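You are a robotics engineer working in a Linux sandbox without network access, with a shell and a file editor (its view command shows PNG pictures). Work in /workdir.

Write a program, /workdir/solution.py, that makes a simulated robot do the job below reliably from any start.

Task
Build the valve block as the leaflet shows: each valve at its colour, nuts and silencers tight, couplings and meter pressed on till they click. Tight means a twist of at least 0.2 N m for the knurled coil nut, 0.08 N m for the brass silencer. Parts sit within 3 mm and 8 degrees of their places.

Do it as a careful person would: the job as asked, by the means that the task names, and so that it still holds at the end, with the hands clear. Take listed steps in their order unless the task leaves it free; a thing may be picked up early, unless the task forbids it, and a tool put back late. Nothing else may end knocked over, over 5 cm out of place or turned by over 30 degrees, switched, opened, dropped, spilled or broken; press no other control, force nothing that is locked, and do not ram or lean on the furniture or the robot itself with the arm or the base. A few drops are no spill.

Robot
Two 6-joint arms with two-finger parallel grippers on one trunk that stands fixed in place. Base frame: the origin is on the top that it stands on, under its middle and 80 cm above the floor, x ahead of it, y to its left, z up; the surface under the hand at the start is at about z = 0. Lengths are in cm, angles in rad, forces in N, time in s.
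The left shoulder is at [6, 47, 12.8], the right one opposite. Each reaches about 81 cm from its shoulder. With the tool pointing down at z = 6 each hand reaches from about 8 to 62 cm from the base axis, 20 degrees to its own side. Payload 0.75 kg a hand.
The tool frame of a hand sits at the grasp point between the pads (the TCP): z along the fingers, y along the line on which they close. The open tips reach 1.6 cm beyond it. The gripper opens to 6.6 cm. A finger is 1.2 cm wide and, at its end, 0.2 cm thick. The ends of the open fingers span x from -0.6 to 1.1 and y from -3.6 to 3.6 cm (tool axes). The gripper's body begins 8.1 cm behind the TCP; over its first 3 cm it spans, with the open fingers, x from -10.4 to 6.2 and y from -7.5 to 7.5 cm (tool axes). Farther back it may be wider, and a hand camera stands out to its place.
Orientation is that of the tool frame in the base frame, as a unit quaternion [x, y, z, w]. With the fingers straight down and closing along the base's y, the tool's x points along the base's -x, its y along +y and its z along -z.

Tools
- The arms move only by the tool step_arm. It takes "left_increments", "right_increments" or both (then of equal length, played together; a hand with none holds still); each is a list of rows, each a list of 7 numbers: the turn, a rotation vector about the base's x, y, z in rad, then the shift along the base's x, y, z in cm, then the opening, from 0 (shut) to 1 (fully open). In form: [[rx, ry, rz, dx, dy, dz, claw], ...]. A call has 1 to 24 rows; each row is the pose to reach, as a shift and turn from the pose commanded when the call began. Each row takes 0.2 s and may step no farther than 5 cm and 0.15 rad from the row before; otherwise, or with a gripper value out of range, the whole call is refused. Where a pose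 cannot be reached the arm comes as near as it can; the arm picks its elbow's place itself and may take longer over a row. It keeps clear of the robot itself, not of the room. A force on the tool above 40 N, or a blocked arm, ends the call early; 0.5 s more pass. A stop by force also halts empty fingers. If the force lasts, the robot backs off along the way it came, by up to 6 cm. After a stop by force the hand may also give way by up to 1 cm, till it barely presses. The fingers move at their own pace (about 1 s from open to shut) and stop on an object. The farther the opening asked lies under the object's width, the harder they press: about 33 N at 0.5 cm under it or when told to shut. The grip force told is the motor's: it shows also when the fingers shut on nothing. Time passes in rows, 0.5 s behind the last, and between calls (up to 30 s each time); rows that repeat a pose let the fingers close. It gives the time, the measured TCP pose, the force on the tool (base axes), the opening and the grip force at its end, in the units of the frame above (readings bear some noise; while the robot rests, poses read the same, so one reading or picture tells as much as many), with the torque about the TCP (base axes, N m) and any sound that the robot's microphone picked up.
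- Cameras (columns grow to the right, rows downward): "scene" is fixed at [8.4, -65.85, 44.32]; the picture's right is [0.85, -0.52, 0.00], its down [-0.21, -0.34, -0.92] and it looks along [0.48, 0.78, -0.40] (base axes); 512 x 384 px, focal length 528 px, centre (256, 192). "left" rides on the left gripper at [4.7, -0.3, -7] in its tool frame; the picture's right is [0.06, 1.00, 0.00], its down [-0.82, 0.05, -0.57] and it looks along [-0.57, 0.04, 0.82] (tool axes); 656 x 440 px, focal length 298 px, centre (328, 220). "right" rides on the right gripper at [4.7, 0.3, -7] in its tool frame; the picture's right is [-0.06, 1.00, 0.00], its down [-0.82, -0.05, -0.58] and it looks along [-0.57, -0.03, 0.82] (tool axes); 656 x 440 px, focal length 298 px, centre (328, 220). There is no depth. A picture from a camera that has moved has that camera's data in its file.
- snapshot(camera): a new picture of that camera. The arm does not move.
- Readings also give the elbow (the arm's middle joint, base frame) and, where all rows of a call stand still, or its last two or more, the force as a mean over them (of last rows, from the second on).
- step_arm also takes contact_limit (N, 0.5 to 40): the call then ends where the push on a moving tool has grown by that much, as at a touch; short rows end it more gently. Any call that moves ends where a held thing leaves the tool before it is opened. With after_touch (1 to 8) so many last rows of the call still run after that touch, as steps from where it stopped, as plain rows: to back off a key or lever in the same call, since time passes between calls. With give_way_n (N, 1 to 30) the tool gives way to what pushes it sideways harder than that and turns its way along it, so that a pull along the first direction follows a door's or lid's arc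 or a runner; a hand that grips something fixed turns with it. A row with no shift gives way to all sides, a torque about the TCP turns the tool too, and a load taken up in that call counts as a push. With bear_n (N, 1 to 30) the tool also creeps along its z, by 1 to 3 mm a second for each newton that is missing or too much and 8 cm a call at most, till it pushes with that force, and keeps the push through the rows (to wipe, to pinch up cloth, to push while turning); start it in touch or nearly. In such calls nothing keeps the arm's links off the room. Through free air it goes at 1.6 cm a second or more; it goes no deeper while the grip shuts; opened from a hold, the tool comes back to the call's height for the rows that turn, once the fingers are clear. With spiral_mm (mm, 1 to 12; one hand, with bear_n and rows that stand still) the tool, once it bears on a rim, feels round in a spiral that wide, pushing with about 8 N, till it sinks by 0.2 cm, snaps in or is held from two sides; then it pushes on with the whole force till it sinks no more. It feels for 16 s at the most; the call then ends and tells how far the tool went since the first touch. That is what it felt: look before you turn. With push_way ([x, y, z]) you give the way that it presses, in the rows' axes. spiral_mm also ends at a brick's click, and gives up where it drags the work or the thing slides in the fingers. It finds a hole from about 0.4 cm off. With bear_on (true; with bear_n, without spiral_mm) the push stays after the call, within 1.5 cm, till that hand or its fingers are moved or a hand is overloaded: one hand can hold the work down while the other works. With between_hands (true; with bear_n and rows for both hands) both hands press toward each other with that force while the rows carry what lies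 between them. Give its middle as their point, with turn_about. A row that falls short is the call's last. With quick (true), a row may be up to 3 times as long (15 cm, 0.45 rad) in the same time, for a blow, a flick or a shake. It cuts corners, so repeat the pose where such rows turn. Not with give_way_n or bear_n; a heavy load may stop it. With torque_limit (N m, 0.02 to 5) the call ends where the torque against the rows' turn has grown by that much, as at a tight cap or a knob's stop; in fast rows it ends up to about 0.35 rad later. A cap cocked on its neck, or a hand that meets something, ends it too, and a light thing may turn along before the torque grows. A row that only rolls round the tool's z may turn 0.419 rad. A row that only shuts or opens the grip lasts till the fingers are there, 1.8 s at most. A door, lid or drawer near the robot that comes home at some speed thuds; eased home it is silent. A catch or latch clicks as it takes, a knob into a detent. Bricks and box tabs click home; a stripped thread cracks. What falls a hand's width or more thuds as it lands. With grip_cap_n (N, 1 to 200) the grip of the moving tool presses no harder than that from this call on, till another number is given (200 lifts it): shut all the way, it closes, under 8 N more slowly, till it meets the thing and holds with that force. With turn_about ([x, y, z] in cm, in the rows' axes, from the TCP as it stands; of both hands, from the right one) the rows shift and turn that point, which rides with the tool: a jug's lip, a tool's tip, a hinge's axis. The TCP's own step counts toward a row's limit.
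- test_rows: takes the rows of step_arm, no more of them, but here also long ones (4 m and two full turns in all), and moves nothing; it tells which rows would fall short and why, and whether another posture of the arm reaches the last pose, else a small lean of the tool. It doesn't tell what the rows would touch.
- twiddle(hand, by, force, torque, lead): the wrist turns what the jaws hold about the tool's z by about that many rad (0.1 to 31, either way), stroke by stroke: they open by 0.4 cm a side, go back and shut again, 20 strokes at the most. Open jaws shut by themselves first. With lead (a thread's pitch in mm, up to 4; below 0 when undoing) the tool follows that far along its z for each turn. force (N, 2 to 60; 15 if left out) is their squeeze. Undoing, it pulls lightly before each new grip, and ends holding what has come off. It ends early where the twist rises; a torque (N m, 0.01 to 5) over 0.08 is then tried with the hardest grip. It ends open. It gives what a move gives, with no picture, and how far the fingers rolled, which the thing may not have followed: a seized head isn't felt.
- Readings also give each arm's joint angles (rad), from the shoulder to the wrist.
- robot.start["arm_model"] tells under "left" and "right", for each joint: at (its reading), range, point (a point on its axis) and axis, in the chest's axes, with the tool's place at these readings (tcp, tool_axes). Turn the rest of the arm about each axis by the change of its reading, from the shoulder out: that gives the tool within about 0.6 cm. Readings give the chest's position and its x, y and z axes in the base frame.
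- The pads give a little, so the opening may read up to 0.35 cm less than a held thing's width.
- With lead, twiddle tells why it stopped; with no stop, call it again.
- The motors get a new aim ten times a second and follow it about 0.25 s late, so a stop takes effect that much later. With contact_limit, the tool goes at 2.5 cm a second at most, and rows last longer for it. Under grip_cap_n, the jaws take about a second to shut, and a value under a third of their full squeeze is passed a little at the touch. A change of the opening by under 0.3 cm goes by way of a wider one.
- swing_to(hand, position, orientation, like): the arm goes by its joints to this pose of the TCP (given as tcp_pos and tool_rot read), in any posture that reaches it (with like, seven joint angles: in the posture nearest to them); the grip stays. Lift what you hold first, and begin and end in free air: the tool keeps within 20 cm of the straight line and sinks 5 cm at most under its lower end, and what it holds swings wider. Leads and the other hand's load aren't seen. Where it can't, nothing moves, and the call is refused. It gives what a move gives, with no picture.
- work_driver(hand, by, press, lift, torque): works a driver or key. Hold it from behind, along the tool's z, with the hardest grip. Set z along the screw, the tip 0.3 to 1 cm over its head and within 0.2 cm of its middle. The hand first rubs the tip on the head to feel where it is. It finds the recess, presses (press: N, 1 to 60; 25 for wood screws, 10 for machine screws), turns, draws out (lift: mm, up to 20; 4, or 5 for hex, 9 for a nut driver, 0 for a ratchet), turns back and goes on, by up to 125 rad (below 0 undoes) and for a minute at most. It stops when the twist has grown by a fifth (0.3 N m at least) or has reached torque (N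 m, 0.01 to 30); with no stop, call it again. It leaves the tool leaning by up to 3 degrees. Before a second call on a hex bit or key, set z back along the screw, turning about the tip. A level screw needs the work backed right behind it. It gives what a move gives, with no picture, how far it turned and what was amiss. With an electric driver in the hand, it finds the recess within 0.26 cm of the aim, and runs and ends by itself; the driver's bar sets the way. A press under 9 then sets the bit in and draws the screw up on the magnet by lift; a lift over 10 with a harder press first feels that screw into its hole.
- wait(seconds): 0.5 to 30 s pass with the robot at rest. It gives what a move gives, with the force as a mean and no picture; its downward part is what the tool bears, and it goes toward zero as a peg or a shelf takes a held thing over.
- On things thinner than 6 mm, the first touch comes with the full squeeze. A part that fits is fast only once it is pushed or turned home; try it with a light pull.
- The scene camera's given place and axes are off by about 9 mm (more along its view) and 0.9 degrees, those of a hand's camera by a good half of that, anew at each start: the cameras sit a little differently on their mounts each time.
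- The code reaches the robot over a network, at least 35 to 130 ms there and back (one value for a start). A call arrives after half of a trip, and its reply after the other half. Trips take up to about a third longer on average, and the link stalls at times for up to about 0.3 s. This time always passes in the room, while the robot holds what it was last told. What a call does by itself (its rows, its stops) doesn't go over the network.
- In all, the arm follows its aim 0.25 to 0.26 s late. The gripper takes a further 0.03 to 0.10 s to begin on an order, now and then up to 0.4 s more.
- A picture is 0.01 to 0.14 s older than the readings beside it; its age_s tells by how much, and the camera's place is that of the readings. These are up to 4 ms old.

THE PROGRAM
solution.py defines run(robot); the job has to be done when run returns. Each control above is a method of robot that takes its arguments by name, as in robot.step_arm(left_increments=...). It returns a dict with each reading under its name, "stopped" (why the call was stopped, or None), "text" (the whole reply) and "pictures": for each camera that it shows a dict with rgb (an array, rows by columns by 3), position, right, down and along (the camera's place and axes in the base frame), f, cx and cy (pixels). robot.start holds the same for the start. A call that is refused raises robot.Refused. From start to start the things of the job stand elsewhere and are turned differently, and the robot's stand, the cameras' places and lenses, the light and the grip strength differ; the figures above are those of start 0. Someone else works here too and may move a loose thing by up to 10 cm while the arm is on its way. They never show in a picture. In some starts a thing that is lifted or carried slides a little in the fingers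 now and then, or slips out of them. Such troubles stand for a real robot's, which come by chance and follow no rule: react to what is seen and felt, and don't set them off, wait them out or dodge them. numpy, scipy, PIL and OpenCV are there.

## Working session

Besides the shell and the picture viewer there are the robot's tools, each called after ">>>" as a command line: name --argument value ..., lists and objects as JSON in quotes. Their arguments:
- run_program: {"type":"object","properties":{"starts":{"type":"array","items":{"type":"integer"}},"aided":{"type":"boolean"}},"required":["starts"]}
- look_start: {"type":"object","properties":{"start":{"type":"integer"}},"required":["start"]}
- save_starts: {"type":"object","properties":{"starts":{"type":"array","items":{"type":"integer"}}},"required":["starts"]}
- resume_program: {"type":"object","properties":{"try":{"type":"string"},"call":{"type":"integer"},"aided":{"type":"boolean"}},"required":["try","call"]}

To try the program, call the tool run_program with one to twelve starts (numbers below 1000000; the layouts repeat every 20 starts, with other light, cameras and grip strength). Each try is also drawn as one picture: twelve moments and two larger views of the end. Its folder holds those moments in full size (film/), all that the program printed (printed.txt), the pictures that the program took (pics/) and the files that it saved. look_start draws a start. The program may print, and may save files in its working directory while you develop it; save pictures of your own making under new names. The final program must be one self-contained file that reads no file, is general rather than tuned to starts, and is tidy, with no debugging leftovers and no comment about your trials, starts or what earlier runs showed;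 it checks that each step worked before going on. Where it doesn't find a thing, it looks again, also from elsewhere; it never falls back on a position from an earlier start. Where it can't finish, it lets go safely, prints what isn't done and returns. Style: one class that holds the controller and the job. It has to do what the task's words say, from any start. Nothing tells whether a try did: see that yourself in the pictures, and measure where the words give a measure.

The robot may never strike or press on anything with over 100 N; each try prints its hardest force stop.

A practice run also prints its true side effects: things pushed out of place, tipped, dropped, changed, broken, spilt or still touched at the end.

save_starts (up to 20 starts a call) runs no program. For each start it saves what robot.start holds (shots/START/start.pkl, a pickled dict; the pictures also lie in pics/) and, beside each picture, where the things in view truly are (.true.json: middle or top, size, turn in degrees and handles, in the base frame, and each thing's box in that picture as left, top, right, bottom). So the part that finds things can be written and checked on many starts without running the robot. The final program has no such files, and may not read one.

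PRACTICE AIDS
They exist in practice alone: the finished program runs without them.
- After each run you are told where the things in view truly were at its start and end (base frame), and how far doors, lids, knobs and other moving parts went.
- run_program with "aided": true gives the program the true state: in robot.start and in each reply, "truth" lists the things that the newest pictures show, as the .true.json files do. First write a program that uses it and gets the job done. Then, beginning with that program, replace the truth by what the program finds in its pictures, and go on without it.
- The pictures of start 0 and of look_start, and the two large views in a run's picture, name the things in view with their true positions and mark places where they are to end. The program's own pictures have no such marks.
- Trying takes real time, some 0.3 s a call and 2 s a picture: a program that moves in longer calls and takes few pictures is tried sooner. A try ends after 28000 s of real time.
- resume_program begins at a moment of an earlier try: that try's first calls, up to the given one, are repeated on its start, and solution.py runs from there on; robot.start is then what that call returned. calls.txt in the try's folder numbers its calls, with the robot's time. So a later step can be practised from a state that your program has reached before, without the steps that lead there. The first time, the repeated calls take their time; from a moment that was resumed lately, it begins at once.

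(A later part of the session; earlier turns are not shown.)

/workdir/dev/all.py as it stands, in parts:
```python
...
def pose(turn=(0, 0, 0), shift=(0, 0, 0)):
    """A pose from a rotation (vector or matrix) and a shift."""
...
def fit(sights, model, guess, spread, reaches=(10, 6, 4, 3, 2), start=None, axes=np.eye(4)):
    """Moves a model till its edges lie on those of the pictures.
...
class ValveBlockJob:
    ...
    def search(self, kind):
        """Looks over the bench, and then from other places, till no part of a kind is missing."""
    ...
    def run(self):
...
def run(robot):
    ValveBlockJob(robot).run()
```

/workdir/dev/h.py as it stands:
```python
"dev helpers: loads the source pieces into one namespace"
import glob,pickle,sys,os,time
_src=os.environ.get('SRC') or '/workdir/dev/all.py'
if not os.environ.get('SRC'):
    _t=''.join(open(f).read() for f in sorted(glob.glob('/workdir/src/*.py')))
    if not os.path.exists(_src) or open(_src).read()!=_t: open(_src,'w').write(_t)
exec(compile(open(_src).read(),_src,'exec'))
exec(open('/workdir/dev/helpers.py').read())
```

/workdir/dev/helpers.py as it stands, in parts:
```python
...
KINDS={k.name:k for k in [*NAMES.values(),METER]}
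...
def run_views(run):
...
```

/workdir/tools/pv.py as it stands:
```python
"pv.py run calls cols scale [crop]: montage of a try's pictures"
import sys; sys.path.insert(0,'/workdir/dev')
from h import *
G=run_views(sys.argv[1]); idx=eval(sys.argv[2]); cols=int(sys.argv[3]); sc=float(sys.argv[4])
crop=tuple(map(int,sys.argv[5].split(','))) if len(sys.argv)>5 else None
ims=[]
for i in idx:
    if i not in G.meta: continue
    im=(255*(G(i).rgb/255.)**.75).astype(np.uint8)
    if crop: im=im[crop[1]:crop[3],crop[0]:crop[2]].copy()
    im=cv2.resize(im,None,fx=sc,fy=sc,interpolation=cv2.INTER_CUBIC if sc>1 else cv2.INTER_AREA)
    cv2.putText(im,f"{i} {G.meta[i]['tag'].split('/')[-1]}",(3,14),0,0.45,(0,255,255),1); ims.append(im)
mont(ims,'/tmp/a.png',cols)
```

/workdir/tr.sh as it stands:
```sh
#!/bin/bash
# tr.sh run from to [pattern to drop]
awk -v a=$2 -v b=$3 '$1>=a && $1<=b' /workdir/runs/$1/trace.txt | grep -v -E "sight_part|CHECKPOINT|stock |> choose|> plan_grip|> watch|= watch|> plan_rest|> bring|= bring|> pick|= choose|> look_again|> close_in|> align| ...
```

View /tmp/a.png

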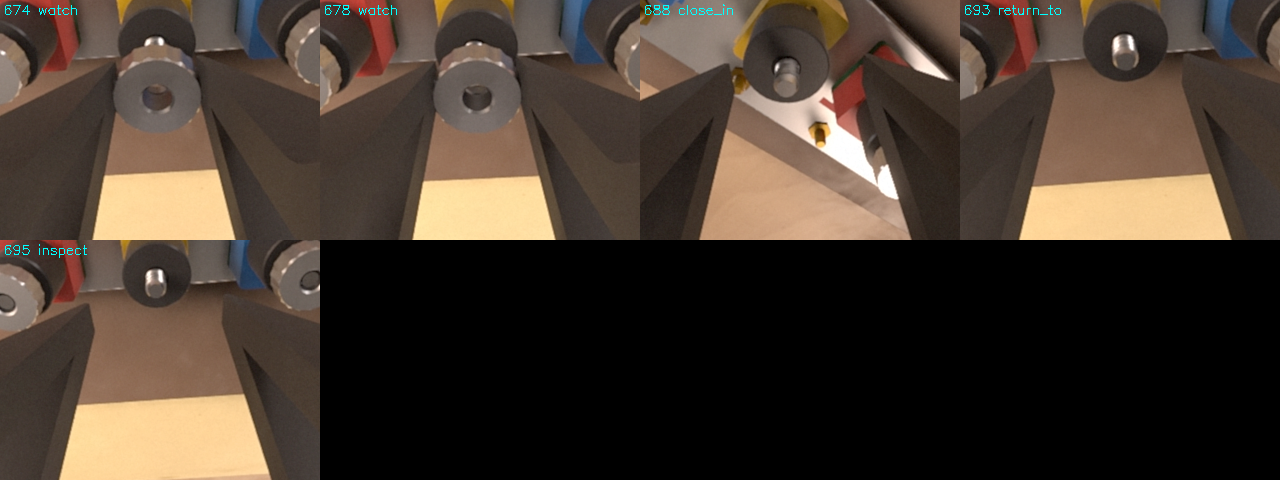

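```bash
cd /workdir; for f in runs/0{16,17,18,19,20}_start*/trace.txt; do grep -B6 -A1 "contact_limit': 11}.*stopped" $f | grep -E "held <|contact_limit': 11|feel_for_peg" | sed -E 's/ +/ /g; s/stopped in row.*//; s/held <[^>]*> //; s/drift \[[^]]*\]//' | cut -c1-130 | sed "s|^|$(echo $f | cut -c6-17) |"; done | head -50; python tools/feel.py 020 | tail -25
```

```text
017_start211  68 93.3 part at <-4.51 5.96 1.54 y-15 t0.3>  TRUE [20.6, 0.9, 7.3] y-38.0 t2 foot 1.50
017_start211  70 99.2 part at <-3.99 6.03 0.76 y-16 t1.5>  TRUE [20.8, 1.0, 6.7] y-27.0 t19 foot 0.60
017_start211  71 101.1 step r 4 {'contact_limit': 11} <-3.73 5.99 3.49 y-1 t1.6> F [0.8, 4.6, 2.3] Mz 0.02 w 1.43 q6 1.35/1.35 
019_start402  66 99.1 part at <-4.70 6.02 1.19 y-15 t0.8>  TRUE [30.4, 1.0, 7.0] y-73.0 t1 foot 1.20
019_start402  68 101.7 step r 4 {'contact_limit': 11} <-4.31 6.06 3.55 y0 t0.8> F [7.2, 13.7, 4.4] Mz 0.01 w 1.4 q6 1.06/1.06 
019_start402  68 101.7 = feel_for_peg False 
019_start402  76 108.6 part at <-4.59 5.84 1.48 y-15 t0.2>  TRUE [30.5, 0.8, 7.3] y-73.0 t1 foot 1.50
019_start402  78 111.1 step r 4 {'contact_limit': 11} <-4.24 5.83 4.15 y-0 t0.4> F [2.1, 2.3, 0.3] Mz 0.01 w 1.4 q6 1.06/1.06 
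019_start402  78 111.1 = feel_for_peg False 
019_start403  158 212.5 part at <1.06 -11.82 0.51 y14 t0.9>  TRUE [36.1, -1.8, 6.4] y-16.0 t0 foot 0.40
019_start403  160 214.9 step r 4 {'contact_limit': 11} <1.14 -11.74 3.23 y0 t0.8> F [8.9, 10.7, 4.7] Mz 0.0 w 1.4 q6 0.94/0.94 
019_start403  160 214.9 = feel_for_peg True 
019_start409  70 97.4 part at <-4.68 5.90 1.30 y-15 t0.9>  TRUE [25.4, 5.9, 7.2] y-106.0 t1 foot 1.40
019_start409  72 99.5 step r 4 {'contact_limit': 11} <-4.30 6.02 3.87 y0 t0.7> F [-0.3, -1.8, -1.5] Mz 0.03 w 1.41 q6 1.19/1.19 
019_start409  72 99.5 = feel_for_peg False 
019_start414  63 86.4 > feel_for_peg right coupling@(-4.6, 6.0, 0.3) <-4.60 6.00 1.82 y-15 t0.0> 0
019_start414  65 87.8 part at <-4.74 5.90 1.31 y-15 t0.6>  TRUE [20.3, 0.9, 7.3] y-106.0 t1 foot 1.50
019_start414  67 90.5 step r 4 {'contact_limit': 11} <-4.40 5.96 3.89 y-0 t0.6> F [1.9, 8.7, 2.0] Mz 0.04 w 1.43 q6 1.22/1.22 
019_start414  67 90.5 = feel_for_peg False 
020_start501  536 737.3 part at <0.12 5.96 7.22 y15 t0.4>  TRUE [35.3, 5.9, 12.3] y-132.0 t3 foot 7.00
020_start501  538 740.3 step l 4 {'contact_limit': 11} <0.24 5.92 8.99 y0 t0.3> F [6.9, -9.8, 4.3] Mz 0.01 w 2.41 q6 0.94/0.94 
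020_start501  538 740.3 = feel_for_peg True 
020_start501  700 1005.2 part at <0.11 0.03 6.44 y-15 t14.1>  TRUE [33.7, 0.5, 11.8] y49.0 t18 foot 6.10
020_start501  702 1007.7 step r 4 {'contact_limit': 11} <0.28 0.02 8.54 y-0 t0.6> F [9.6, 14.5, 8.0] Mz 0.02 w 2.41 q6 1.05/1.05 
020_start501  702 1007.7 = feel_for_peg True 
020_start507 1091 1519.1 part at <-0.00 0.24 7.06 y-15 t0.1>  TRUE [34.8, -4.6, 12.3] y-148.0 t0 foot 7.10
020_start507 1093 1521.4 step r 4 {'contact_limit': 11} <-0.08 0.29 8.98 y0 t0.2> F [6.2, 8.7, 6.8] Mz 0.04 w 2.48 q6 1.02/1.02 
020_start507 1093 1521.4 = feel_for_peg True 
020_start509  713 989.6 part at <1.07 -11.73 0.82 y-28 t0.8>  TRUE [23.9, -22.2, 3.8] y-109.0 t0 foot -2.20
020_start509  715 992.6 step r 4 {'contact_limit': 11} <1.13 -11.73 3.87 y0 t0.5> F [2.3, 3.1, 0.1] Mz -0.03 w 1.41 q6 0.94/0.94 
020_start509  715 992.6 = feel_for_peg True 
020_start509  786 1077.1 part at <1.13 -11.87 0.80 y-47 t0.4>  TRUE [30.0, -12.3, 7.0] y-130.0 t0 foot 1.00
020_start509  788 1079.9 step r 4 {'contact_limit': 11} <1.29 -11.82 3.73 y-0 t0.2> F [2.1, 1.8, 1.2] Mz -0.03 w 1.41 q6 0.95/0.95 
020_start509  788 1079.9 = feel_for_peg True 
020_start510  961 1409.9 part at <-1.62 11.89 1.42 y0 t0.5>  
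020_start510  963 1412.1 step l 4 {'contact_limit': 11} <-1.39 11.77 4.51 y-15 t0.6> F [-0.2, 1.5, -0.6] Mz 0.03 w 3.81 q6 0.81/0.81 
020_start510  963 1412.1 = feel_for_peg False 
020_start510  968 1416.0 > feel_for_peg left meter@(-1.5, 11.8, 0.3) <-1.50 11.80 1.82 y0 t0.0> 0
020_start510  970 1417.6 part at <-1.69 11.87 1.42 y0 t0.3>  
020_start510  972 1419.9 step l 4 {'contact_limit': 11} <-1.50 11.80 4.57 y-15 t0.2> F [8.4, -12.8, 7.9] Mz 0.0 w 3.81 q6 0.81/0.81 
020_start510  972 1419.9 = feel_for_peg False 
020_start512  535 730.4 part at <-0.01 -6.10 6.94 y-15 t1.0>  TRUE [24.7, -11.1, 12.3] y-45.0 t1 foot 7.10
020_start512  537 733.2 step r 4 {'contact_limit': 11} <-0.02 -5.94 8.98 y-0 t0.6> F [3.1, 6.7, 1.0] Mz -0.01 w 2.41 q6 1.04/1.04 
020_start512  537 733.2 = feel_for_peg True 
020_start513  678 1014.7 part at <0.17 0.05 7.11 y-15 t0.2>  TRUE [30.2, -0.1, 12.3] y-44.0 t0 foot 7.10
020_start513  680 1017.6 step r 4 {'contact_limit': 11} <0.30 0.10 9.08 y0 t0.1> F [5.9, 10.9, 7.2] Mz -0.03 w 2.41 q6 1.06/1.06 
020_start513  680 1017.6 = feel_for_peg True 
020_start514  941 1306.5 part at <-1.40 12.07 1.42 y-0 t0.8>  
020_start514  943 1309.4 step l 4 {'contact_limit': 11} <-1.14 11.89 4.63 y-15 t0.3> F [1.8, -7.9, 3.9] Mz -0.02 w 3.81 q6 0.84/0.84 
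020_start514  943 1309.4 = feel_for_peg False 
gask 36 err 0.06 sway med 0.06 max 0.21 dz -0.58 spiral 6 ok 36
    507:154(e0.12 s0.03 z-0.2 F4) 510:133(e0.07 s0.20 z-0.5 F2) 514:66(e0.08 s0.11 z-0.5 F1) 516:99(e0.08 s0.02 z-0.2 F2) 518:108(e0.06 s0.12 z-0.5 F6) 518:135(e0.03 s0.21 z-0.5 F4)
valv 35 err 0.07 sway med 0.08 max 0.25 dz -0.44 spiral 10 ok 35
    501:165(e0.10 s0.13 z-0.1 F13) 507:242(e0.04 s0.03 z-0.5 F2) 509:239(e0.04 s0.09 z-0.4 F-2) 510:280(e0.11 s0.25 z-0.3 F4) 510:331(e0.09 s0.09 z-0.3 F1) 513:220(e0.10 s0.12 z-0.5 F9) 514:187(e0.04 s0.11 z-0.3 F2) 516:326(e0.03 s0.04 z-0.4 F-3) 517:222(e0.11 s0.02 z-0.2 F-1) 517:289(e0.07 s0.17 z-0.2 F8)
coil 36 err 0.06 sway med 0.08 max 0.18 dz -0.56 spiral 7 ok 36
    504:446(e0.11 s0.04 z-0.3 F7) 507:382(e0.03 s0.03 z-0.2 F4) 510:365(e0.07 s0.06 z-0.7 F6) 512:313(e0.02 s0.03 z-0.2 F4) 513:431(e0.11 s0.02 z-0.6 F8) 516:430(e0.08 s0.11 z-0.6 F4) 517:420(e0.07 s0.13 z-0.4 F3)
nut@ 42 err 0.06 sway med 0.07 max 0.23 dz -0.50 spiral 0 ok 38
    501:518(e0.09 s0.19 z-0.6 F11 NO) 509:459(e0.10 s0.07 z-0.3 F7 NO) 514:381(e0.04 s0.10 z-0.2 F-1 NO) 514:489(e0.05 s0.06 z-0.6 F4 NO)
coup 37 err 0.07 sway med 0.09 max 0.16 dz -0.52 spiral 0 ok 33
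    501:876(e0.08 s0.02 z-0.2 F5 NO) 510:751(e0.06 s0.06 z-0.4 F2 NO) 516:787(e0.04 s0.07 z-0.6 F1 NO) 516:827(e0.08 s0.15 z-0.4 F4 NO)
sile 32 err 0.08 sway med 0.06 max 0.18 dz -0.53 spiral 0 ok 23
    504:745(e0.08 s0.02 z-0.3 F13 NO) 504:815(e0.10 s0.08 z-0.3 F12 NO) 509:772(e0.03 s0.05 z-0.1 F3 NO) 509:883(e0.04 s0.03 z-0.4 F11 NO) 512:946(e0.12 s0.08 z-0.4 F15 NO) 514:750(e0.16 s0.09 z-0.2 F15 NO) 514:760(e0.11 s0.06 z-0.3 F12 NO) 514:857(e0.08 s0.04 z-0.2 F11 NO) 517:824(e0.11 s0.05 z-0.4 F16 NO)
mete 14 err 0.08 sway med 0.09 max 0.21 dz -0.52 spiral 0 ok 10
    510:958(e0.04 s0.13 z-0.6 F2 NO) 510:968(e0.11 s0.11 z-0.4 F11 NO) 514:938(e0.11 s0.17 z-0.2 F3 NO) 516:1024(e0.08 s0.21 z-0.6 F6 NO)
```

```bash
cd /workdir; cat > tools/feel2.py <<'E'
import glob,re,sys
for kind in ('nut','silencer','coupling','meter'):
    rows=[]
    for f in sorted(sum((glob.glob(f'/workdir/runs/{b}_start*/trace.txt') for b in sys.argv[1:]),[])):
        L=open(f).read().split('\n')
        for i,l in enumerate(L):
            if '> feel_for_peg' in l and kind+'@' in l:
                j=next(k for k in range(i,len(L)) if 'feel_for_peg' in L[k] and k>i)
                h=[x for x in L[i:j] if 'part at' in x]
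                if not h: continue
                m=re.search(r'part at <(\S+) (\S+) (\S+) \S+ t(\S+)>',h[0]); t=re.search(r't(\d+) foot (\S+)',h[0])
                lifted=any("'contact_limit': 11" in x for x in L[i:j])
                rows.append((float(m[3]),f"{m[3]}/{t[2][:-1] if t else '?'}{'L' if lifted else ''}{'t'+m[4] if float(m[4])>5 else ''}"+(f"({f[-13:-10]}:{l.split()[0]})" if lifted else '')))
    print(kind,' '.join(r[1] for r in sorted(rows)))
E
python tools/feel2.py 018 019 020; ./tr.sh 020_start501 693 722 | cut -c1-170
```

```text
nut 6.21/6.5 6.24/6.5 6.26/6.0 6.32/6.0L(305:676) 6.33/6.5 6.33/6.5 6.34/6.5 6.36/6.5 6.36/6.5 6.37/6.5 6.39/6.5 6.40/6.5 6.40/7.1 6.41/6.5 6.41/6.5 6.42/6.5 6.44/6.1Lt14.1(501:696) 6.44/6.5 6.44/6.5 6.44/6.5 6.44/6.5 6.45/6.5 6.45/6.5 6.45/6.5 6.46/6.5 6.46/6.5 6.46/6.5 6.46/6.5 6.48/6.5 6.48/6.5 6.48/6.5 6.48/6.5 6.48/6.5 6.49/6.5 6.50/6.5 6.50/6.5 6.50/6.5 6.51/6.5 6.51/6.5 6.51/6.5 6.52/6.2t11.2 6.52/6.5 6.52/6.5 6.55/6.5 6.56/6.5 6.56/6.5 6.56/6.5 6.57/6.5 6.57/6.5 6.57/6.5 6.58/6.5 6.58/6.5 6.59/6.5 6.60/6.5 6.60/6.5 6.61/6.5 6.61/6.5 6.61/6.5 6.62/6.5 6.62/6.5 6.64/6.5 6.64/6.5 6.65/6.5 6.65/6.5 6.65/6.5 6.67/6.5 6.68/6.5 6.70/6.5 6.71/7.0 6.73/6.5L(501:518) 6.90/7.1L(514:381) 6.94/7.1L(512:531) 6.95/7.0L(514:489) 7.01/7.1L(509:459) 7.06/7.1L(507:1087) 7.11/7.1L(513:674) 7.22/7.0L(501:532)
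silencer 0.24/-2.2 0.33/-2.2 0.34/-2.2 0.34/0.0 0.34/0.4 0.34/0.4 0.35/0.4 0.35/0.4 0.36/-2.2 0.36/-2.2 0.36/-2.2 0.36/-2.2 0.36/0.4 0.36/0.4 0.37/-2.2 0.37/-2.2 0.38/-2.2 0.38/0.4 0.38/0.4 0.38/0.4 0.39/-2.2 0.39/-2.2 0.40/-2.2 0.40/0.4 0.41/-2.2 0.41/0.0 0.42/-2.2 0.42/0.0 0.42/0.4 0.43/-2.2 0.43/-2.2 0.43/-2.2 0.44/0.0 0.44/0.4 0.45/-2.2 0.46/-2.2 0.46/0.4 0.49/-2.2 0.49/-2.2 0.49/0.4 0.51/0.4L(403:154) 0.51/0.4L(516:957) 0.52/0.4L(515:823) 0.54/0.0 0.57/0.4 0.80/1.0L(509:783) 0.82/-2.2L(509:710) 0.85/1.0L(509:772) 0.88/-2.2L(514:750) 0.89/-2.2L(401:121) 0.91/0.0L(514:857) 0.93/1.0L(509:883) 0.97/0.0L(504:815) 0.97/1.0L(512:946) 0.99/1.0L(504:745) 1.00/-2.2L(517:824) 1.00/-2.2Lt7.1(515:760) 1.06/-2.2Lt13.0(514:760)
coupling 0.03/0.2L(310:1181) 0.32/0.3 0.43/0.4 0.46/0.4 0.58/0.7 0.67/0.7 0.71/0.6 0.73/0.9 0.74/0.8 0.77/0.8 0.77/0.8 0.77/0.9 0.78/0.9 0.79/0.7 0.80/0.8 0.80/0.9 0.82/0.4t21.9 0.82/0.8 0.83/0.8 0.83/0.9 0.84/0.7 0.84/0.9 0.85/0.7 0.85/0.9 0.85/1.0 0.86/0.9 0.86/0.9 0.86/1.0 0.87/0.6 0.87/0.8 0.88/0.8 0.88/0.8 0.89/0.9 0.89/1.0 0.89/1.0 0.90/0.9 0.91/0.9 0.91/0.9 0.91/0.9 0.92/0.7t11.9 0.92/0.8 0.92/0.9 0.93/1.1 0.94/0.6t14.1 0.94/0.9 0.94/0.9 0.95/1.0 0.96/0.9 0.96/0.9 0.97/1.1 0.98/0.9 0.98/1.0 0.98/1.1 0.98/1.1 1.01/1.1 1.01/1.1 1.03/1.1 1.04/1.1 1.05/1.0 1.05/1.1 1.05/1.1 1.06/1.1 1.06/1.1 1.07/1.1 1.08/1.1 1.09/1.0 1.09/1.1 1.09/1.2 1.10/1.1 1.11/1.2 1.12/1.1 1.14/1.2L(516:787) 1.16/1.2L(510:751) 1.19/1.2L(402:63) 1.30/1.4L(409:67) 1.31/1.5L(414:63) 1.45/1.3L(501:876) 1.48/1.5L(402:73) 1.48/1.5L(516:827)
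meter 0.18/? 0.76/? 0.77/? 0.83/? 0.87/? 0.89/? 0.92/? 0.93/? 0.94/? 1.00/? 1.10/? 1.39/?L(516:1024) 1.42/?L(510:958) 1.42/?L(510:968) 1.42/?L(514:938)
 693 997.6 held <0.13 0.01 1.91 y15 t0.0> part at <-0.49 -0.68 9.19 y-15 t0.5> drift [ 0.15 -0.02 0.06] TRUE [33.1, -0.3, 14.3] y53.0 t1 foot 9.00
 694 998.9 step r 1 <-0.13 -0.61 11.23 y-0 t0.2> F [3.8, 6.0, 3.7] Mz 0.03 w 2.46 q6 1.04/1.07 
 695 1000.1 step r 3 <0.21 0.01 9.17 y0 t0.3> F [-10.3, -16.0, 3.4] Mz -0.02 w 2.46 q6 1.04/1.07 
 696 1000.1 held <0.13 0.01 1.91 y15 t0.0> part at <0.08 -0.05 7.24 y-15 t0.3> drift [ 0. -0.05 -0.02] TRUE [33.7, 0.3, 12.3] y52.0 t0 foot 7.10
 696 1000.1 > feel_for_peg right nut@(0, 0.0, 5.8) <0.00 0.00 7.42 y-15 t0.0> 0
 697 1001.8 step r 3 <0.44 -0.01 8.90 y-0 t0.4> F [-6.7, -13.9, 8.0] Mz -0.04 w 2.44 q6 1.04/1.07 
 698 1003.0 step r 3 <0.28 0.07 8.51 y-0 t0.9> F [-4.8, -8.5, 12.6] Mz 0.02 w 2.41 q6 1.04/1.07 
 699 1005.2 step r 8 {'bear_n': 6} <0.28 0.08 8.51 y-0 t0.7> F [5.2, 7.2, 20.3] Mz 0.01 w 2.41 q6 1.05/1.07 
 700 1005.2 held <0.12 -0.01 2.06 y15 t13.7> part at <0.11 0.03 6.44 y-15 t14.1> drift [-0.04 -0.02 -0. ] TRUE [33.7, 0.5, 11.8] y49.0 t18 foot 6.10
 701 1006.4 step r 1 <0.27 0.04 8.53 y-0 t0.7> F [-0.6, -2.6, 7.4] Mz -0.03 w 2.41 q6 1.05/1.05 
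 702 1007.7 step r 4 {'contact_limit': 11} <0.28 0.02 8.54 y-0 t0.6> F [9.6, 14.5, 8.0] Mz 0.02 w 2.41 q6 1.05/1.05 row 4 : the force on the tool changed by as much as wa
 702 1007.7 = feel_for_peg True 
 702 1007.7 = start_on_peg True [1.1s]
 702 1007.7 > screw_home right nut@(0, 0.0, 5.8)
 703 1009.9 step r 8 {'torque_limit': 0.15000000000000002} <0.01 -0.25 8.78 y-103 t2.7> F [-11.3, -18.3, -4.1] Mz 0.0 w 2.41 q6 2.85/2.85 
 703 1009.9 > wind_back right nut@(0, 0.0, 5.8) 6.44
 704 1011.3 step r 1 <0.03 -0.01 8.66 y-104 t2.7> F [7.7, 12.3, 3.8] Mz -0.03 w 4.03 q6 2.86/2.85 
 705 1014.7 step r 14 {'torque_limit': 0.25} <0.02 0.12 8.30 y-138 t3.3> F [8.5, 12.8, 4.0] Mz -0.01 w 4.03 q6 -2.83/-2.85 
 705 1014.7 > regrip right nut@(0, 0.0, 5.8) <0.00 0.00 6.44 y0 t0.0>
 706 1016.0 step r 3 <-0.27 -0.05 7.71 y-137 t1.7> F [12.3, 20.0, 3.2] Mz -0.04 w 4.03 q6 -2.84/-2.85 
 707 1017.1 step r 2 <-0.25 -0.13 7.90 y-137 t0.9> F [6.9, 11.7, -0.2] Mz 0.0 w 4.03 q6 -2.84/-2.85 
 708 1018.1 step r 2 <-0.14 -0.20 8.15 y-137 t0.6> F [6.9, 11.2, 0.1] Mz 0.04 w 4.03 q6 -2.84/-2.85 
 709 1019.1 step r 2 <-0.07 -0.12 8.41 y-138 t0.4> F [-0.3, 0.9, -3.8] Mz 0.01 w 4.03 q6 -2.84/-2.85 
 711 1019.1 note close 0.75 <-0.04 0.24 6.44 y-3 t2.7>
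 712 1020.5 step r 1 <-0.14 -0.05 8.46 y-137 t0.3> F [2.3, 3.5, 0.7] Mz 0.04 w 2.44 q6 -2.84/-2.85 
 712 1020.5 = close_in {kind=nut pose=<0.16 0.00 1.95 y-138 t0.0> width=2.44} 
 713 1026.0 step r 24 {'torque_limit': 0.15000000000000002} <-0.10 -0.29 8.42 y-104 t0.4> F [-10.6, -17.1, -11.3] Mz 0.07 w 2.44 q6 2.85/2.85 
 713 1026.0 > wind_back right nut@(0, 0.0, 5.8) 6.33
 714 1027.0 step r 1 <0.04 -0.10 8.63 y-104 t0.7> F [-1.0, -2.7, -5.1] Mz 0.03 w 4.03 q6 2.86/2.85 
 715 1030.5 step r 14 {'torque_limit': 0.25} <0.23 -0.00 9.30 y-138 t0.9> F [1.8, 4.4, 0.4] Mz 0.01 w 4.03 q6 -2.83/-2.85 
 715 1030.5 > regrip right nut@(0, 0.0, 5.8) <0.00 0.00 6.33 y0 t0.0>
 716 1031.5 step r 2 <-0.04 -0.03 8.62 y-138 t0.4> F [-2.0, -4.1, -0.4] Mz 0.02 w 4.03 q6 -2.83/-2.84 
 717 1032.5 step r 2 <-0.09 -0.10 8.30 y-138 t0.2> F [2.5, 4.4, 3.3] Mz -0.02 w 4.03 q6 -2.83/-2.84 
 719 1032.5 note close 0.74 <-0.01 0.21 6.33 y-8 t0.8>
 720 1033.9 step r 1 <-0.17 -0.05 8.19 y-138 t0.0> F [4.0, 7.1, 6.0] Mz 0.02 w 2.44 q6 -2.83/-2.84 
 720 1033.9 = close_in {kind=nut pose=<0.12 0.00 1.94 y-138 t0.0> width=2.44} 
 721 1039.3 step r 24 {'torque_limit': 0.15000000000000002} <-0.09 -0.22 8.08 y-104 t0.9> F [-4.8, -9.7, -0.2] Mz 0.01 w 2.44 q6 2.85/2.85 
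 721 1039.3 > wind_back right nut@(0, 0.0, 5.8) 6.22
 722 1040.8 step r 1 <-0.05 -0.16 7.99 y-104 t0.9> F [6.8, 10.9, 3.4] Mz 0.02 w 4.03 q6 2.86/2.85 
```

```bash
cd /workdir; grep -E "part at <\S+ \S+ (6.40|6.71) .*foot (7.10|7.00)" runs/0{18,19,20}_start*/trace.txt | cut -c1-200; grep -E "part at <\S+ \S+ (0.82|0.80) " runs/020_start509/trace.txt | cut -c1-160
```

```text
runs/018_start310/trace.txt:1049 1512.4        held <-0.25 -0.02 2.62 y105 t4.6> part at <0.40 0.03 6.40 y-105 t0.7> drift [-0.01 -0.02  0.  ] TRUE [32.3, -20.7, 12.3] y128.0 t179 foot 7.10
runs/020_start501/trace.txt: 421  577.1        held <0.13 0.00 1.89 y-15 t0.0> part at <0.06 5.98 6.71 y15 t0.4> drift [-0.05  0.03 -0.04] TRUE [35.2, 6.1, 12.3] y20.0 t3 foot 7.00
 713  989.6        held <0.01 0.03 2.84 y28 t0.0> part at <1.07 -11.73 0.82 y-28 t0.8> drift [-0.03 -0.03  0.01] TRUE [23.9, -22.2, 3.8] y-109.0 t0 foot -2.20
 786 1077.1        held <0.14 0.02 2.77 y47 t0.0> part at <1.13 -11.87 0.80 y-47 t0.4> drift [-0.04  0.01 -0.01] TRUE [30.0, -12.3, 7.0] y-130.0 t0 foot 1.00
```

```bash
cd /workdir; ./tr.sh 020_start501 408 446 | cut -c1-170; python tools/pv.py 020_start501 "range(412,440)" 4 1.0 170,110,490,350
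```

```text
 408 562.9 step l 1 <-8.07 -2.60 -0.70 y-8 t0.7> F [0.4, -1.2, 2.3] Mz -0.04 w 2.44 q6 1.01/1.02 
 408 562.9 = close_in {kind=nut pose=<0.13 0.00 1.89 y-15 t0.0> width=2.44} 
 409 564.7 step l 6 <-8.05 -2.61 2.94 y-8 t1.4> F [0.6, -3.1, -5.3] Mz 0.03 w 2.44 q6 1.01/1.02 
 409 564.7 = pick (left, True) [1.0s]
 409 564.7 > start_on_peg left nut@(0, 6.0, 5.8)
 410 566.7 step l 7 <0.35 5.82 11.67 y0 t0.8> F [10.2, -14.9, 2.8] Mz 0.01 w 2.44 q6 0.93/0.94 
 411 566.7 held <0.13 0.00 1.89 y-15 t0.0> part at <0.31 5.78 9.82 y15 t0.8> drift [ 0.09 -0.01 0.04] TRUE [35.4, 5.9, 15.4] y22.0 t1 foot 10.20
 412 568.1 step l 2 <0.08 6.00 10.58 y-0 t0.2> F [10.6, -13.1, 2.4] Mz 0.0 w 2.44 q6 0.94/0.94 
 413 569.1 step l 2 <-0.08 6.02 9.11 y0 t0.3> F [10.0, -13.6, 1.2] Mz 0.02 w 2.44 q6 0.94/0.94 
 414 570.1 step l 2 <-0.05 6.07 9.15 y-0 t0.2> F [-7.8, 8.9, -4.0] Mz 0.03 w 2.44 q6 0.93/0.94 
 415 571.1 step l 2 <0.01 5.97 9.43 y-0 t0.1> F [-7.6, 10.1, -3.7] Mz 0.0 w 2.44 q6 0.93/0.94 
 416 572.1 step l 2 <0.06 6.00 9.42 y-0 t0.0> F [-6.4, 10.1, -3.1] Mz 0.03 w 2.44 q6 0.93/0.94 
 417 572.1 held <0.13 0.00 1.89 y-15 t0.0> part at <-0.10 6.03 7.53 y15 t0.1> drift [-0.03 0.03 -0. ] TRUE [35.0, 6.1, 13.1] y21.0 t0 foot 7.90
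 417 572.1 > feel_for_peg left nut@(0, 6.0, 5.8) <0.00 6.00 7.42 y15 t0.0> 0
 418 573.7 step l 3 <0.12 6.01 9.02 y-0 t0.3> F [-2.7, 2.4, 1.3] Mz 0.0 w 2.44 q6 0.93/0.94 
 419 574.9 step l 3 <0.15 6.03 8.67 y-0 t0.6> F [-2.2, 5.0, 5.5] Mz 0.02 w 2.44 q6 0.93/0.94 
 420 577.1 step l 8 {'bear_n': 6} <0.24 5.94 8.64 y-0 t0.4> F [-0.5, 0.6, 9.5] Mz -0.02 w 2.44 q6 0.93/0.94 
 421 577.1 held <0.13 0.00 1.89 y-15 t0.0> part at <0.06 5.98 6.71 y15 t0.4> drift [-0.05 0.03 -0.04] TRUE [35.2, 6.1, 12.3] y20.0 t3 foot 7.00
 421 577.1 = feel_for_peg True 
 421 577.1 = start_on_peg True 
 421 577.1 > screw_home left nut@(0, 6.0, 5.8)
 422 581.3 step l 16 {'torque_limit': 0.15000000000000002} <-0.16 5.49 8.66 y143 t0.6> F [2.2, -3.9, 11.4] Mz 0.02 w 2.44 q6 -2.84/-2.85 
 422 581.3 > wind_back left nut@(0, 6.0, 5.8) 6.50
 423 582.3 step l 1 <0.13 6.36 8.22 y143 t1.2> F [1.3, -0.7, 3.9] Mz 0.0 w 4.03 q6 -2.85/-2.85 
 424 585.7 step l 14 {'torque_limit': 0.25} <0.12 6.42 7.40 y109 t1.9> F [5.3, -6.1, 2.5] Mz 0.0 w 4.03 q6 2.84/2.85 
 424 585.7 > regrip left nut@(0, 6.0, 5.8) <0.00 6.00 6.50 y0 t0.0>
 425 586.7 step l 2 <0.03 6.23 7.34 y110 t1.5> F [6.7, -9.6, 0.3] Mz 0.0 w 4.03 q6 2.85/2.85 
 426 587.7 step l 2 <0.06 6.14 8.16 y110 t0.4> F [6.2, -6.1, -0.6] Mz 0.01 w 4.03 q6 2.85/2.85 
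 427 588.7 step l 2 <-0.03 6.06 8.17 y109 t0.3> F [3.5, -4.9, -3.0] Mz 0.0 w 4.03 q6 2.85/2.84 
 428 589.8 step l 2 <0.00 6.09 8.36 y109 t0.2> F [4.7, -5.9, -4.2] Mz -0.03 w 4.03 q6 2.85/2.84 
 429 589.8 note close 0.48 <0.59 5.19 6.57 y4 t12.0>
 430 591.2 step l 3 <0.30 5.61 8.85 y109 t0.3> F [-7.2, 11.0, -2.6] Mz 0.03 w 4.03 q6 2.85/2.84 
 431 592.2 step l 2 <0.41 5.43 8.68 y109 t0.2> F [-8.8, 10.4, -4.1] Mz 0.03 w 4.03 q6 2.84/2.84 
 432 593.2 step l 2 <0.47 5.45 8.55 y109 t0.2> F [-7.3, 10.0, -1.8] Mz 0.0 w 4.03 q6 2.85/2.85 
 433 593.2 note close 0.51 <0.77 5.18 6.54 y1 t9.8>
 434 594.4 step l 2 <0.75 5.31 8.61 y109 t0.2> F [-7.7, 11.7, -3.0] Mz 0.01 w 4.03 q6 2.84/2.84 
 435 594.4 note close 0.48 <0.84 5.15 6.54 y3 t9.7>
 436 595.9 step l 1 <0.77 5.30 8.62 y109 t0.3> F [-0.8, 1.5, 0.3] Mz -0.02 w 0.0 q6 2.84/2.84 
 437 597.3 step l 1 <0.79 5.30 8.60 y109 t0.2> F [-6.0, 7.2, -2.2] Mz 0.03 w 4.61 q6 2.84/2.84 
 437 597.3 ! close_in Setback("the fingers didn't get hold of it")
 437 597.3 ! regrip Setback("the fingers didn't get hold of it")
 437 597.3 ! wind_back Setback("the fingers didn't get hold of it")
 437 597.3 ! screw_home Setback("the fingers didn't get hold of it")
 437 597.3 PRINT nut: the fingers didn't get hold of it
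 437 597.3 > let_go nut@(0, 6.0, 5.8) True
 438 598.7 step l 3 <0.85 5.31 8.62 y109 t0.1> F [-4.0, 5.6, -0.8] Mz 0.01 w 6.09 q6 2.84/2.84 
 439 600.9 step l 8 <0.86 5.26 13.95 y109 t0.2> F [-9.5, 12.4, -5.4] Mz 0.0 w 6.09 q6 2.84/2.84 
 439 600.9 > return_to nut@(0, 6.0, 5.8)
 440 605.1 step l 18 <0.34 5.92 10.15 y0 t0.9> F [9.2, -11.6, 2.8] Mz 0.01 w 4.0 q6 0.95/0.94 
 442 607.2 step l 2 <-0.11 5.95 10.18 y-0 t0.1> F [9.9, -14.2, 3.0] Mz 0.02 w 4.0 q6 0.93/0.93 
 442 607.2 > inspect left nut@(0, 6.0, 5.8)
 443 607.2 note inspect 0.20 <-0.00 6.00 5.35 y-0 t0.0>
 443 607.2 = return_to (left, None) [1.2s]
 443 607.2 > search nut
 444 610.4 step l 11 <-15.82 28.48 18.33 y1 t1.5> F [4.5, -3.8, 2.0] Mz -0.03 w 6.61 q6 0.93/0.94 
 446 611.9 step l 4 <-5.47 32.06 18.52 y1 t0.6> F [-4.5, 2.1, -3.4] Mz 0.01 w 6.61 q6 0.56/0.55 
```

View /tmp/a.png

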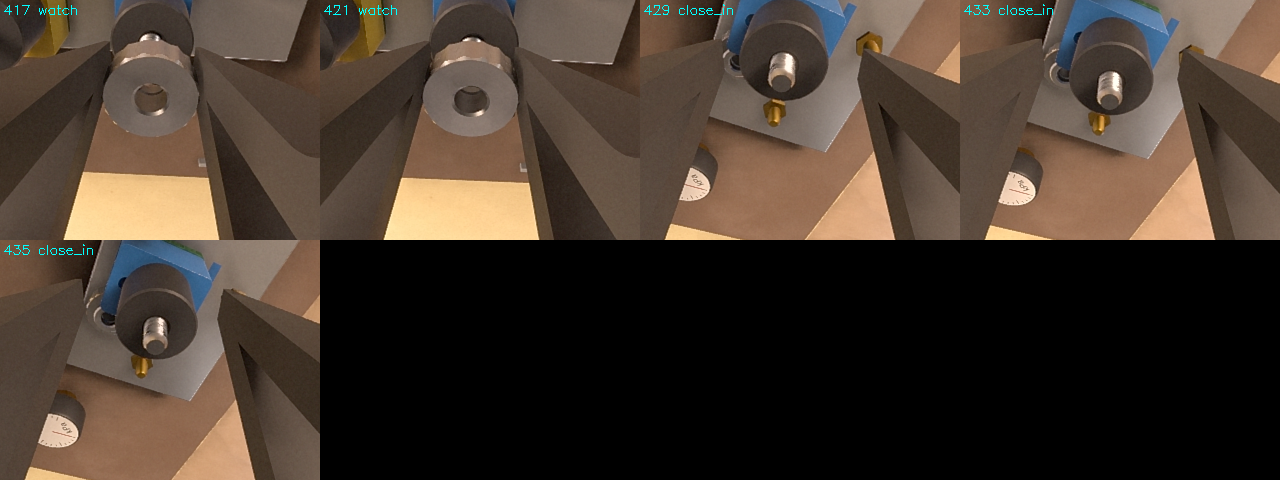

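```bash
cd /workdir; cat dev/helpers.py | head -50; sed -n '/^def fit(/,$p' src/b_fit.py
```

```text
sys.path.insert(0,'/workdir/tools')
from mont import mont
np.set_printoptions(precision=2,suppress=True,linewidth=200)
def draw(view,frame,edges,sc=2,im=None,gamma=.7):
    if im is None: im=cv2.resize((255*(np.clip(view.image,0,255)/255.)**gamma).astype(np.uint8),None,fx=sc,fy=sc,interpolation=cv2.INTER_CUBIC)
    for u,e,w in zip(project(view,apply(frame,edges.points)),edges.miss,edges.sharp):
        cv2.circle(im,(int((u[0]+.5)*sc),int((u[1]+.5)*sc)),1,(0,255,0) if abs(e)<.9 and w>.3 else (255,0,255) if w>.3 else (0,120,255),-1)
    return im
def load(run): return pickle.load(open(f'/workdir/runs/{run}/log.pkl','rb'))
def views(run):
    D=load(run); V=[]
    for d in D['views']:
        v=SimpleNamespace(**d); v.image=v.image.astype(np.float32); v.hidden=silhouette(v,fingers(v.width),inv(v.eye),4); V.append(v)
    return D,V
NAMES={'valve gasket':GASKET,'solenoid coil':COIL,'knurled coil nut':NUT,'outlet coupling':COUPLING,'brass silencer':SILENCER,**{k.name:k for k in VALVES.values()}}
KINDS={k.name:k for k in [*NAMES.values(),METER]}
def wviews(run):
    D,V=views(run); H={}
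    for hand in('left','right'):
        G=np.vstack([colours_at(v,np.array([[x,y,0] for x in(-5.5,-3.5,-1.5,2.4) for y in(-9,-3,3,9)])) for v in V[:20] if v.hand==hand]); G=G[G.max(1)<235]
        H[hand]=SimpleNamespace(name=hand,white=np.median(G/G.mean(1,keepdims=True),0))
    for v in V: v.hand=H[v.hand]
    T={}
    for v in V:
        for t in v.truth or []:
            if not any(k[0]==t['name'] and norm(np.array(k[1])-t['centre'])<.8 for k in T): T[t['name'],tuple(t['centre'])]=t
    D['truth']=list(T.values())
    for t in D['truth']: t['c']=apply(D['base'],t['centre']); t['kind']=NAMES.get(t['name'],METER if 'meter' in t['name'] else None)
    return D,V
RUNS=sorted(r.split('/')[-1] for r in glob.glob('/workdir/runs/015_*'))
def run_views(run):
    "the views of a dev try, by call number"
    from PIL import Image
    d=f'/workdir/runs/{run}'; L=pickle.load(open(d+'/views.pkl','rb'))['views']
    calls=[int(l.split()[0]) for l in open(d+'/calls.txt') if 'snapshot' in l]
    files=sorted((f for f in glob.glob(d+'/pics/*.png') if int(f.split('/')[-1].split('_')[0])>0),key=lambda f:int(f.split('/')[-1].split('_')[0]))
    F=dict(zip(calls[::-1],files[::-1])); M={m['n']:m for m in L}
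    def get(n):
        v=SimpleNamespace(**M[n]); v.rgb=np.array(Image.open(F[n]).convert('RGB')); v.image=cv2.GaussianBlur(v.rgb.astype(np.float32),(0,0),.7)
        v.hand=SimpleNamespace(name=v.hand,white=v.white,camera=v.eye); v.hidden=silhouette(v,fingers(v.width),inv(v.eye),4); return v
    get.meta=M; return get
def fit(sights, model, guess, spread, reaches=(10, 6, 4, 3, 2), start=None, axes=np.eye(4)):
    """Moves a model till its edges lie on those of the pictures.

    A sight is (view, pose of the guess's parent frame in the camera, mask of hidden pixels).
    The spread says how far the pose may lie from the guess, as a twist in axes that ride with the model.
    """
    frame = guess if start is None else start
    scaled = np.kron(np.eye(2), axes[:3, :3].T)
    scaled[3:, :3] = axes[:3, :3].T @ np.cross(np.eye(3), axes[:3, 3]).T
    scaled /= np.array(spread)[:, None]
    prior = scaled.T @ scaled
    result = SimpleNamespace(pose=frame, score=0.0, count=0, information=prior, edges=[])
    for reach in reaches:
        found = []
        for view, parent, hidden in sights:
            edges = outline(view, model, parent @ frame, hidden)
            if len(edges.points):
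                pixels = project(view, apply(parent @ frame, edges.points))
                shift, strength = nearest_edges(view, pixels, edges.normals, edges.tints, reach)
                edges.goal = np.sum(pixels * edges.normals, 1) + shift
                edges.sharp = np.clip((strength - 1.5) / 5, 0, 1)
                found.append((view, parent, edges))
        if not found:
            return result
        for step in range(4):
            information, pull = prior.copy(), prior @ twist(np.eye(4), inv(frame) @ guess)
            for view, parent, edges in found:
                seen = apply(parent @ frame, edges.points)
                edges.miss = edges.goal - np.sum(project(view, seen) * edges.normals, 1)
                slope = np.c_[edges.normals, -np.sum(edges.normals * seen[:, :2], 1) / seen[:, 2]]
                slope = slope * view.focal / seen[:, 2:] @ (parent @ frame)[:3, :3]
                slope = np.c_[np.cross(edges.points, slope), slope]
                trust = edges.weights * edges.sharp / (1 + (edges.miss / max(0.6, reach / (1.5 + step))) ** 2) ** 2
                information += slope.T @ (slope * trust[:, None])
                pull += slope.T @ (trust * edges.miss)
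            change = np.linalg.solve(information, pull)
            frame = frame @ pose(change[:3], change[3:])
    result.edges = [edges for _, _, edges in found]
    weights = np.concatenate([edges.weights for edges in result.edges])
    hits = np.concatenate([edges.sharp / (1 + (edges.miss / 1.1) ** 4) for edges in result.edges])
    result.pose, result.information, result.count = frame, information, weights.sum()
    result.score = weights @ hits / (weights.sum() + 5)
    return result
```

```bash
cd /workdir; cat > tools/hz.py <<'E'
import sys,re; sys.path.insert(0,'/workdir/dev')
from h import *
from multiprocessing import Pool
def one(run):
    G=run_views(run); out=[]
    for l in open(f'/workdir/runs/{run}/trace.txt'):
        m=re.search(r'held <(\S+) (\S+) (\S+) \S+ t(\S+)> part at <(\S+) (\S+) (\S+) .*TRUE .* t(\d+) foot (\S+)',l)
        if not m: continue
        n=int(l.split()[0])
        if n not in G.meta or not G.meta[n]['held']: continue
        name,held=G.meta[n]['held']
        if name not in sys.argv[1].split(',') or float(m[4])>3 or int(m[8])>5: continue
        err=float(m[7])-float(m[9])
        if abs(err)>1 or float(m[7])>9.5 or 'put_down' in G.meta[n]['tag']: continue
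        v=G(n); k=KINDS[name]; axes=pose(held[:3,:3].T,k.middle)
        spin=0.02 if not k.round or len(k.spins)>1 else .0005
        f=max((fit([(v,inv(v.eye),v.hidden)],mo,held,[.0005,.0005,spin,.4,.1,.4],(14,8,4,3,2),None,axes) for mo in k.close_ups),key=lambda f:f.score)
        true=float(m[3])+err
        out.append((run[-3:],G.meta[n]['hand'][0],name,n,float(m[3])-true,f.pose[2,3]-true,f.score))
    return out
runs=sorted(r.split('/')[-1] for r in glob.glob('/workdir/runs/020_*'))
R=sum(Pool(6).map(one,runs),[])
for name in sys.argv[1].split(','):
    A=np.array([r[4:] for r in R if r[2]==name]); print(name,len(A),'now: mean %.2f sd %.2f max %.2f'%(A[:,0].mean(),A[:,0].std(),abs(A[:,0]).max()),'free: mean %.2f sd %.2f max %.2f'%(A[:,1].mean(),A[:,1].std(),abs(A[:,1]-A[:,1].mean()).max()),'corr',np.corrcoef(A[:,:2].T)[0,1].round(2))
    if name=='nut':
      for key in sorted({r[:2] for r in R}):
        print(key,' '.join(f'{r[4]:+.2f}/{r[5]:+.2f}' for r in R if r[:2]==key and r[2]==name)[:150])
E
nproc; time python tools/hz.py nut,silencer,coupling,coil
```

```text
2
nut 128 now: mean -0.00 sd 0.12 max 0.37 free: mean 0.13 sd 0.13 max 0.95 corr 0.45
('501', 'l') +0.37/+1.08 +0.29/+1.05 -0.23/+0.01 -0.21/+0.03 -0.21/+0.03 -0.23/+0.00 -0.20/+0.05 -0.20/+0.05 -0.22/-0.05
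('501', 'r') -0.28/+0.09 -0.23/+0.13 -0.17/+0.07 -0.19/+0.12 -0.14/+0.17
('504', 'r') -0.12/+0.15 -0.05/+0.20 -0.10/+0.13 +0.06/+0.16 +0.07/+0.14 +0.02/+0.07 -0.21/+0.12 -0.16/+0.17 -0.18/+0.11
('507', 'l') -0.06/+0.05 +0.05/+0.12 +0.02/+0.07
('507', 'r') -0.08/+0.17 -0.10/+0.13 -0.08/+0.10 -0.03/+0.12 -0.03/+0.13 +0.04/+0.20
('509', 'l') +0.08/+0.18 +0.09/+0.19 +0.04/+0.11
('509', 'r') +0.08/+0.16 +0.03/+0.10 +0.09/+0.16 +0.08/+0.15 +0.05/+0.09 +0.00/+0.07 +0.07/+0.15 +0.04/+0.12
('510', 'r') +0.01/+0.22 +0.02/+0.20 -0.03/+0.16 +0.00/+0.17 -0.12/+0.09 -0.05/+0.17 -0.09/+0.09 -0.17/+0.16 -0.17/+0.15 -0.15/+0.14
('512', 'r') +0.12/+0.17 +0.04/+0.09 +0.05/+0.08 +0.09/+0.08 +0.12/+0.11 +0.12/+0.10 +0.10/+0.08 +0.16/+0.13 +0.08/+0.16 +0.03/+0.10 +0.02/+0.07 +0.09/+0.11 +0.13/
('513', 'l') -0.09/+0.11 -0.08/+0.13 -0.11/+0.03
('513', 'r') -0.08/+0.11 -0.01/+0.18 -0.07/+0.10 -0.06/+0.14 -0.10/+0.10 -0.01/+0.19
('514', 'r') +0.18/+0.21 +0.13/+0.17 +0.20/+0.18 +0.17/+0.15 +0.14/+0.11 +0.06/+0.10 +0.05/+0.10 +0.05/-0.04 +0.05/-0.03 +0.09/+0.09 +0.12/+0.11 +0.12/+0.10 +0.10/
('515', 'l') +0.10/+0.18 +0.10/+0.20 +0.06/+0.15 +0.01/+0.10 +0.00/+0.06 -0.01/+0.02
('515', 'r') +0.04/+0.13 +0.08/+0.19 +0.00/+0.08
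('516', 'l') +0.08/+0.20 +0.09/+0.16 +0.04/+0.10 -0.15/+0.06 +0.03/+0.13 -0.05/+0.06
('516', 'r') -0.07/+0.14 -0.11/+0.09 -0.14/+0.06 -0.14/+0.07 -0.10/+0.11 -0.14/+0.04
('517', 'r') -0.02/+0.09 -0.01/+0.10 -0.01/+0.03 +0.02/+0.11 -0.02/+0.05 -0.02/+0.03 +0.09/+0.14 +0.10/+0.15 +0.05/+0.05
('518', 'l') -0.09/+0.14 -0.11/+0.12 -0.12/+0.12 +0.04/+0.14 +0.05/+0.12 +0.01/+0.06
('518', 'r') +0.32/+0.21 +0.21/+0.11 +0.26/+0.09
silencer 52 now: mean -0.06 sd 0.22 max 0.97 free: mean -0.12 sd 0.22 max 1.00 corr 0.95
coupling 126 now: mean 0.03 sd 0.07 max 0.22 free: mean -0.01 sd 0.17 max 0.68 corr 0.08
coil 144 now: mean -0.00 sd 0.06 max 0.20 free: mean 0.07 sd 0.05 max 0.14 corr 0.53
real	0m10.705s
user	0m19.797s
sys	0m0.552s
```

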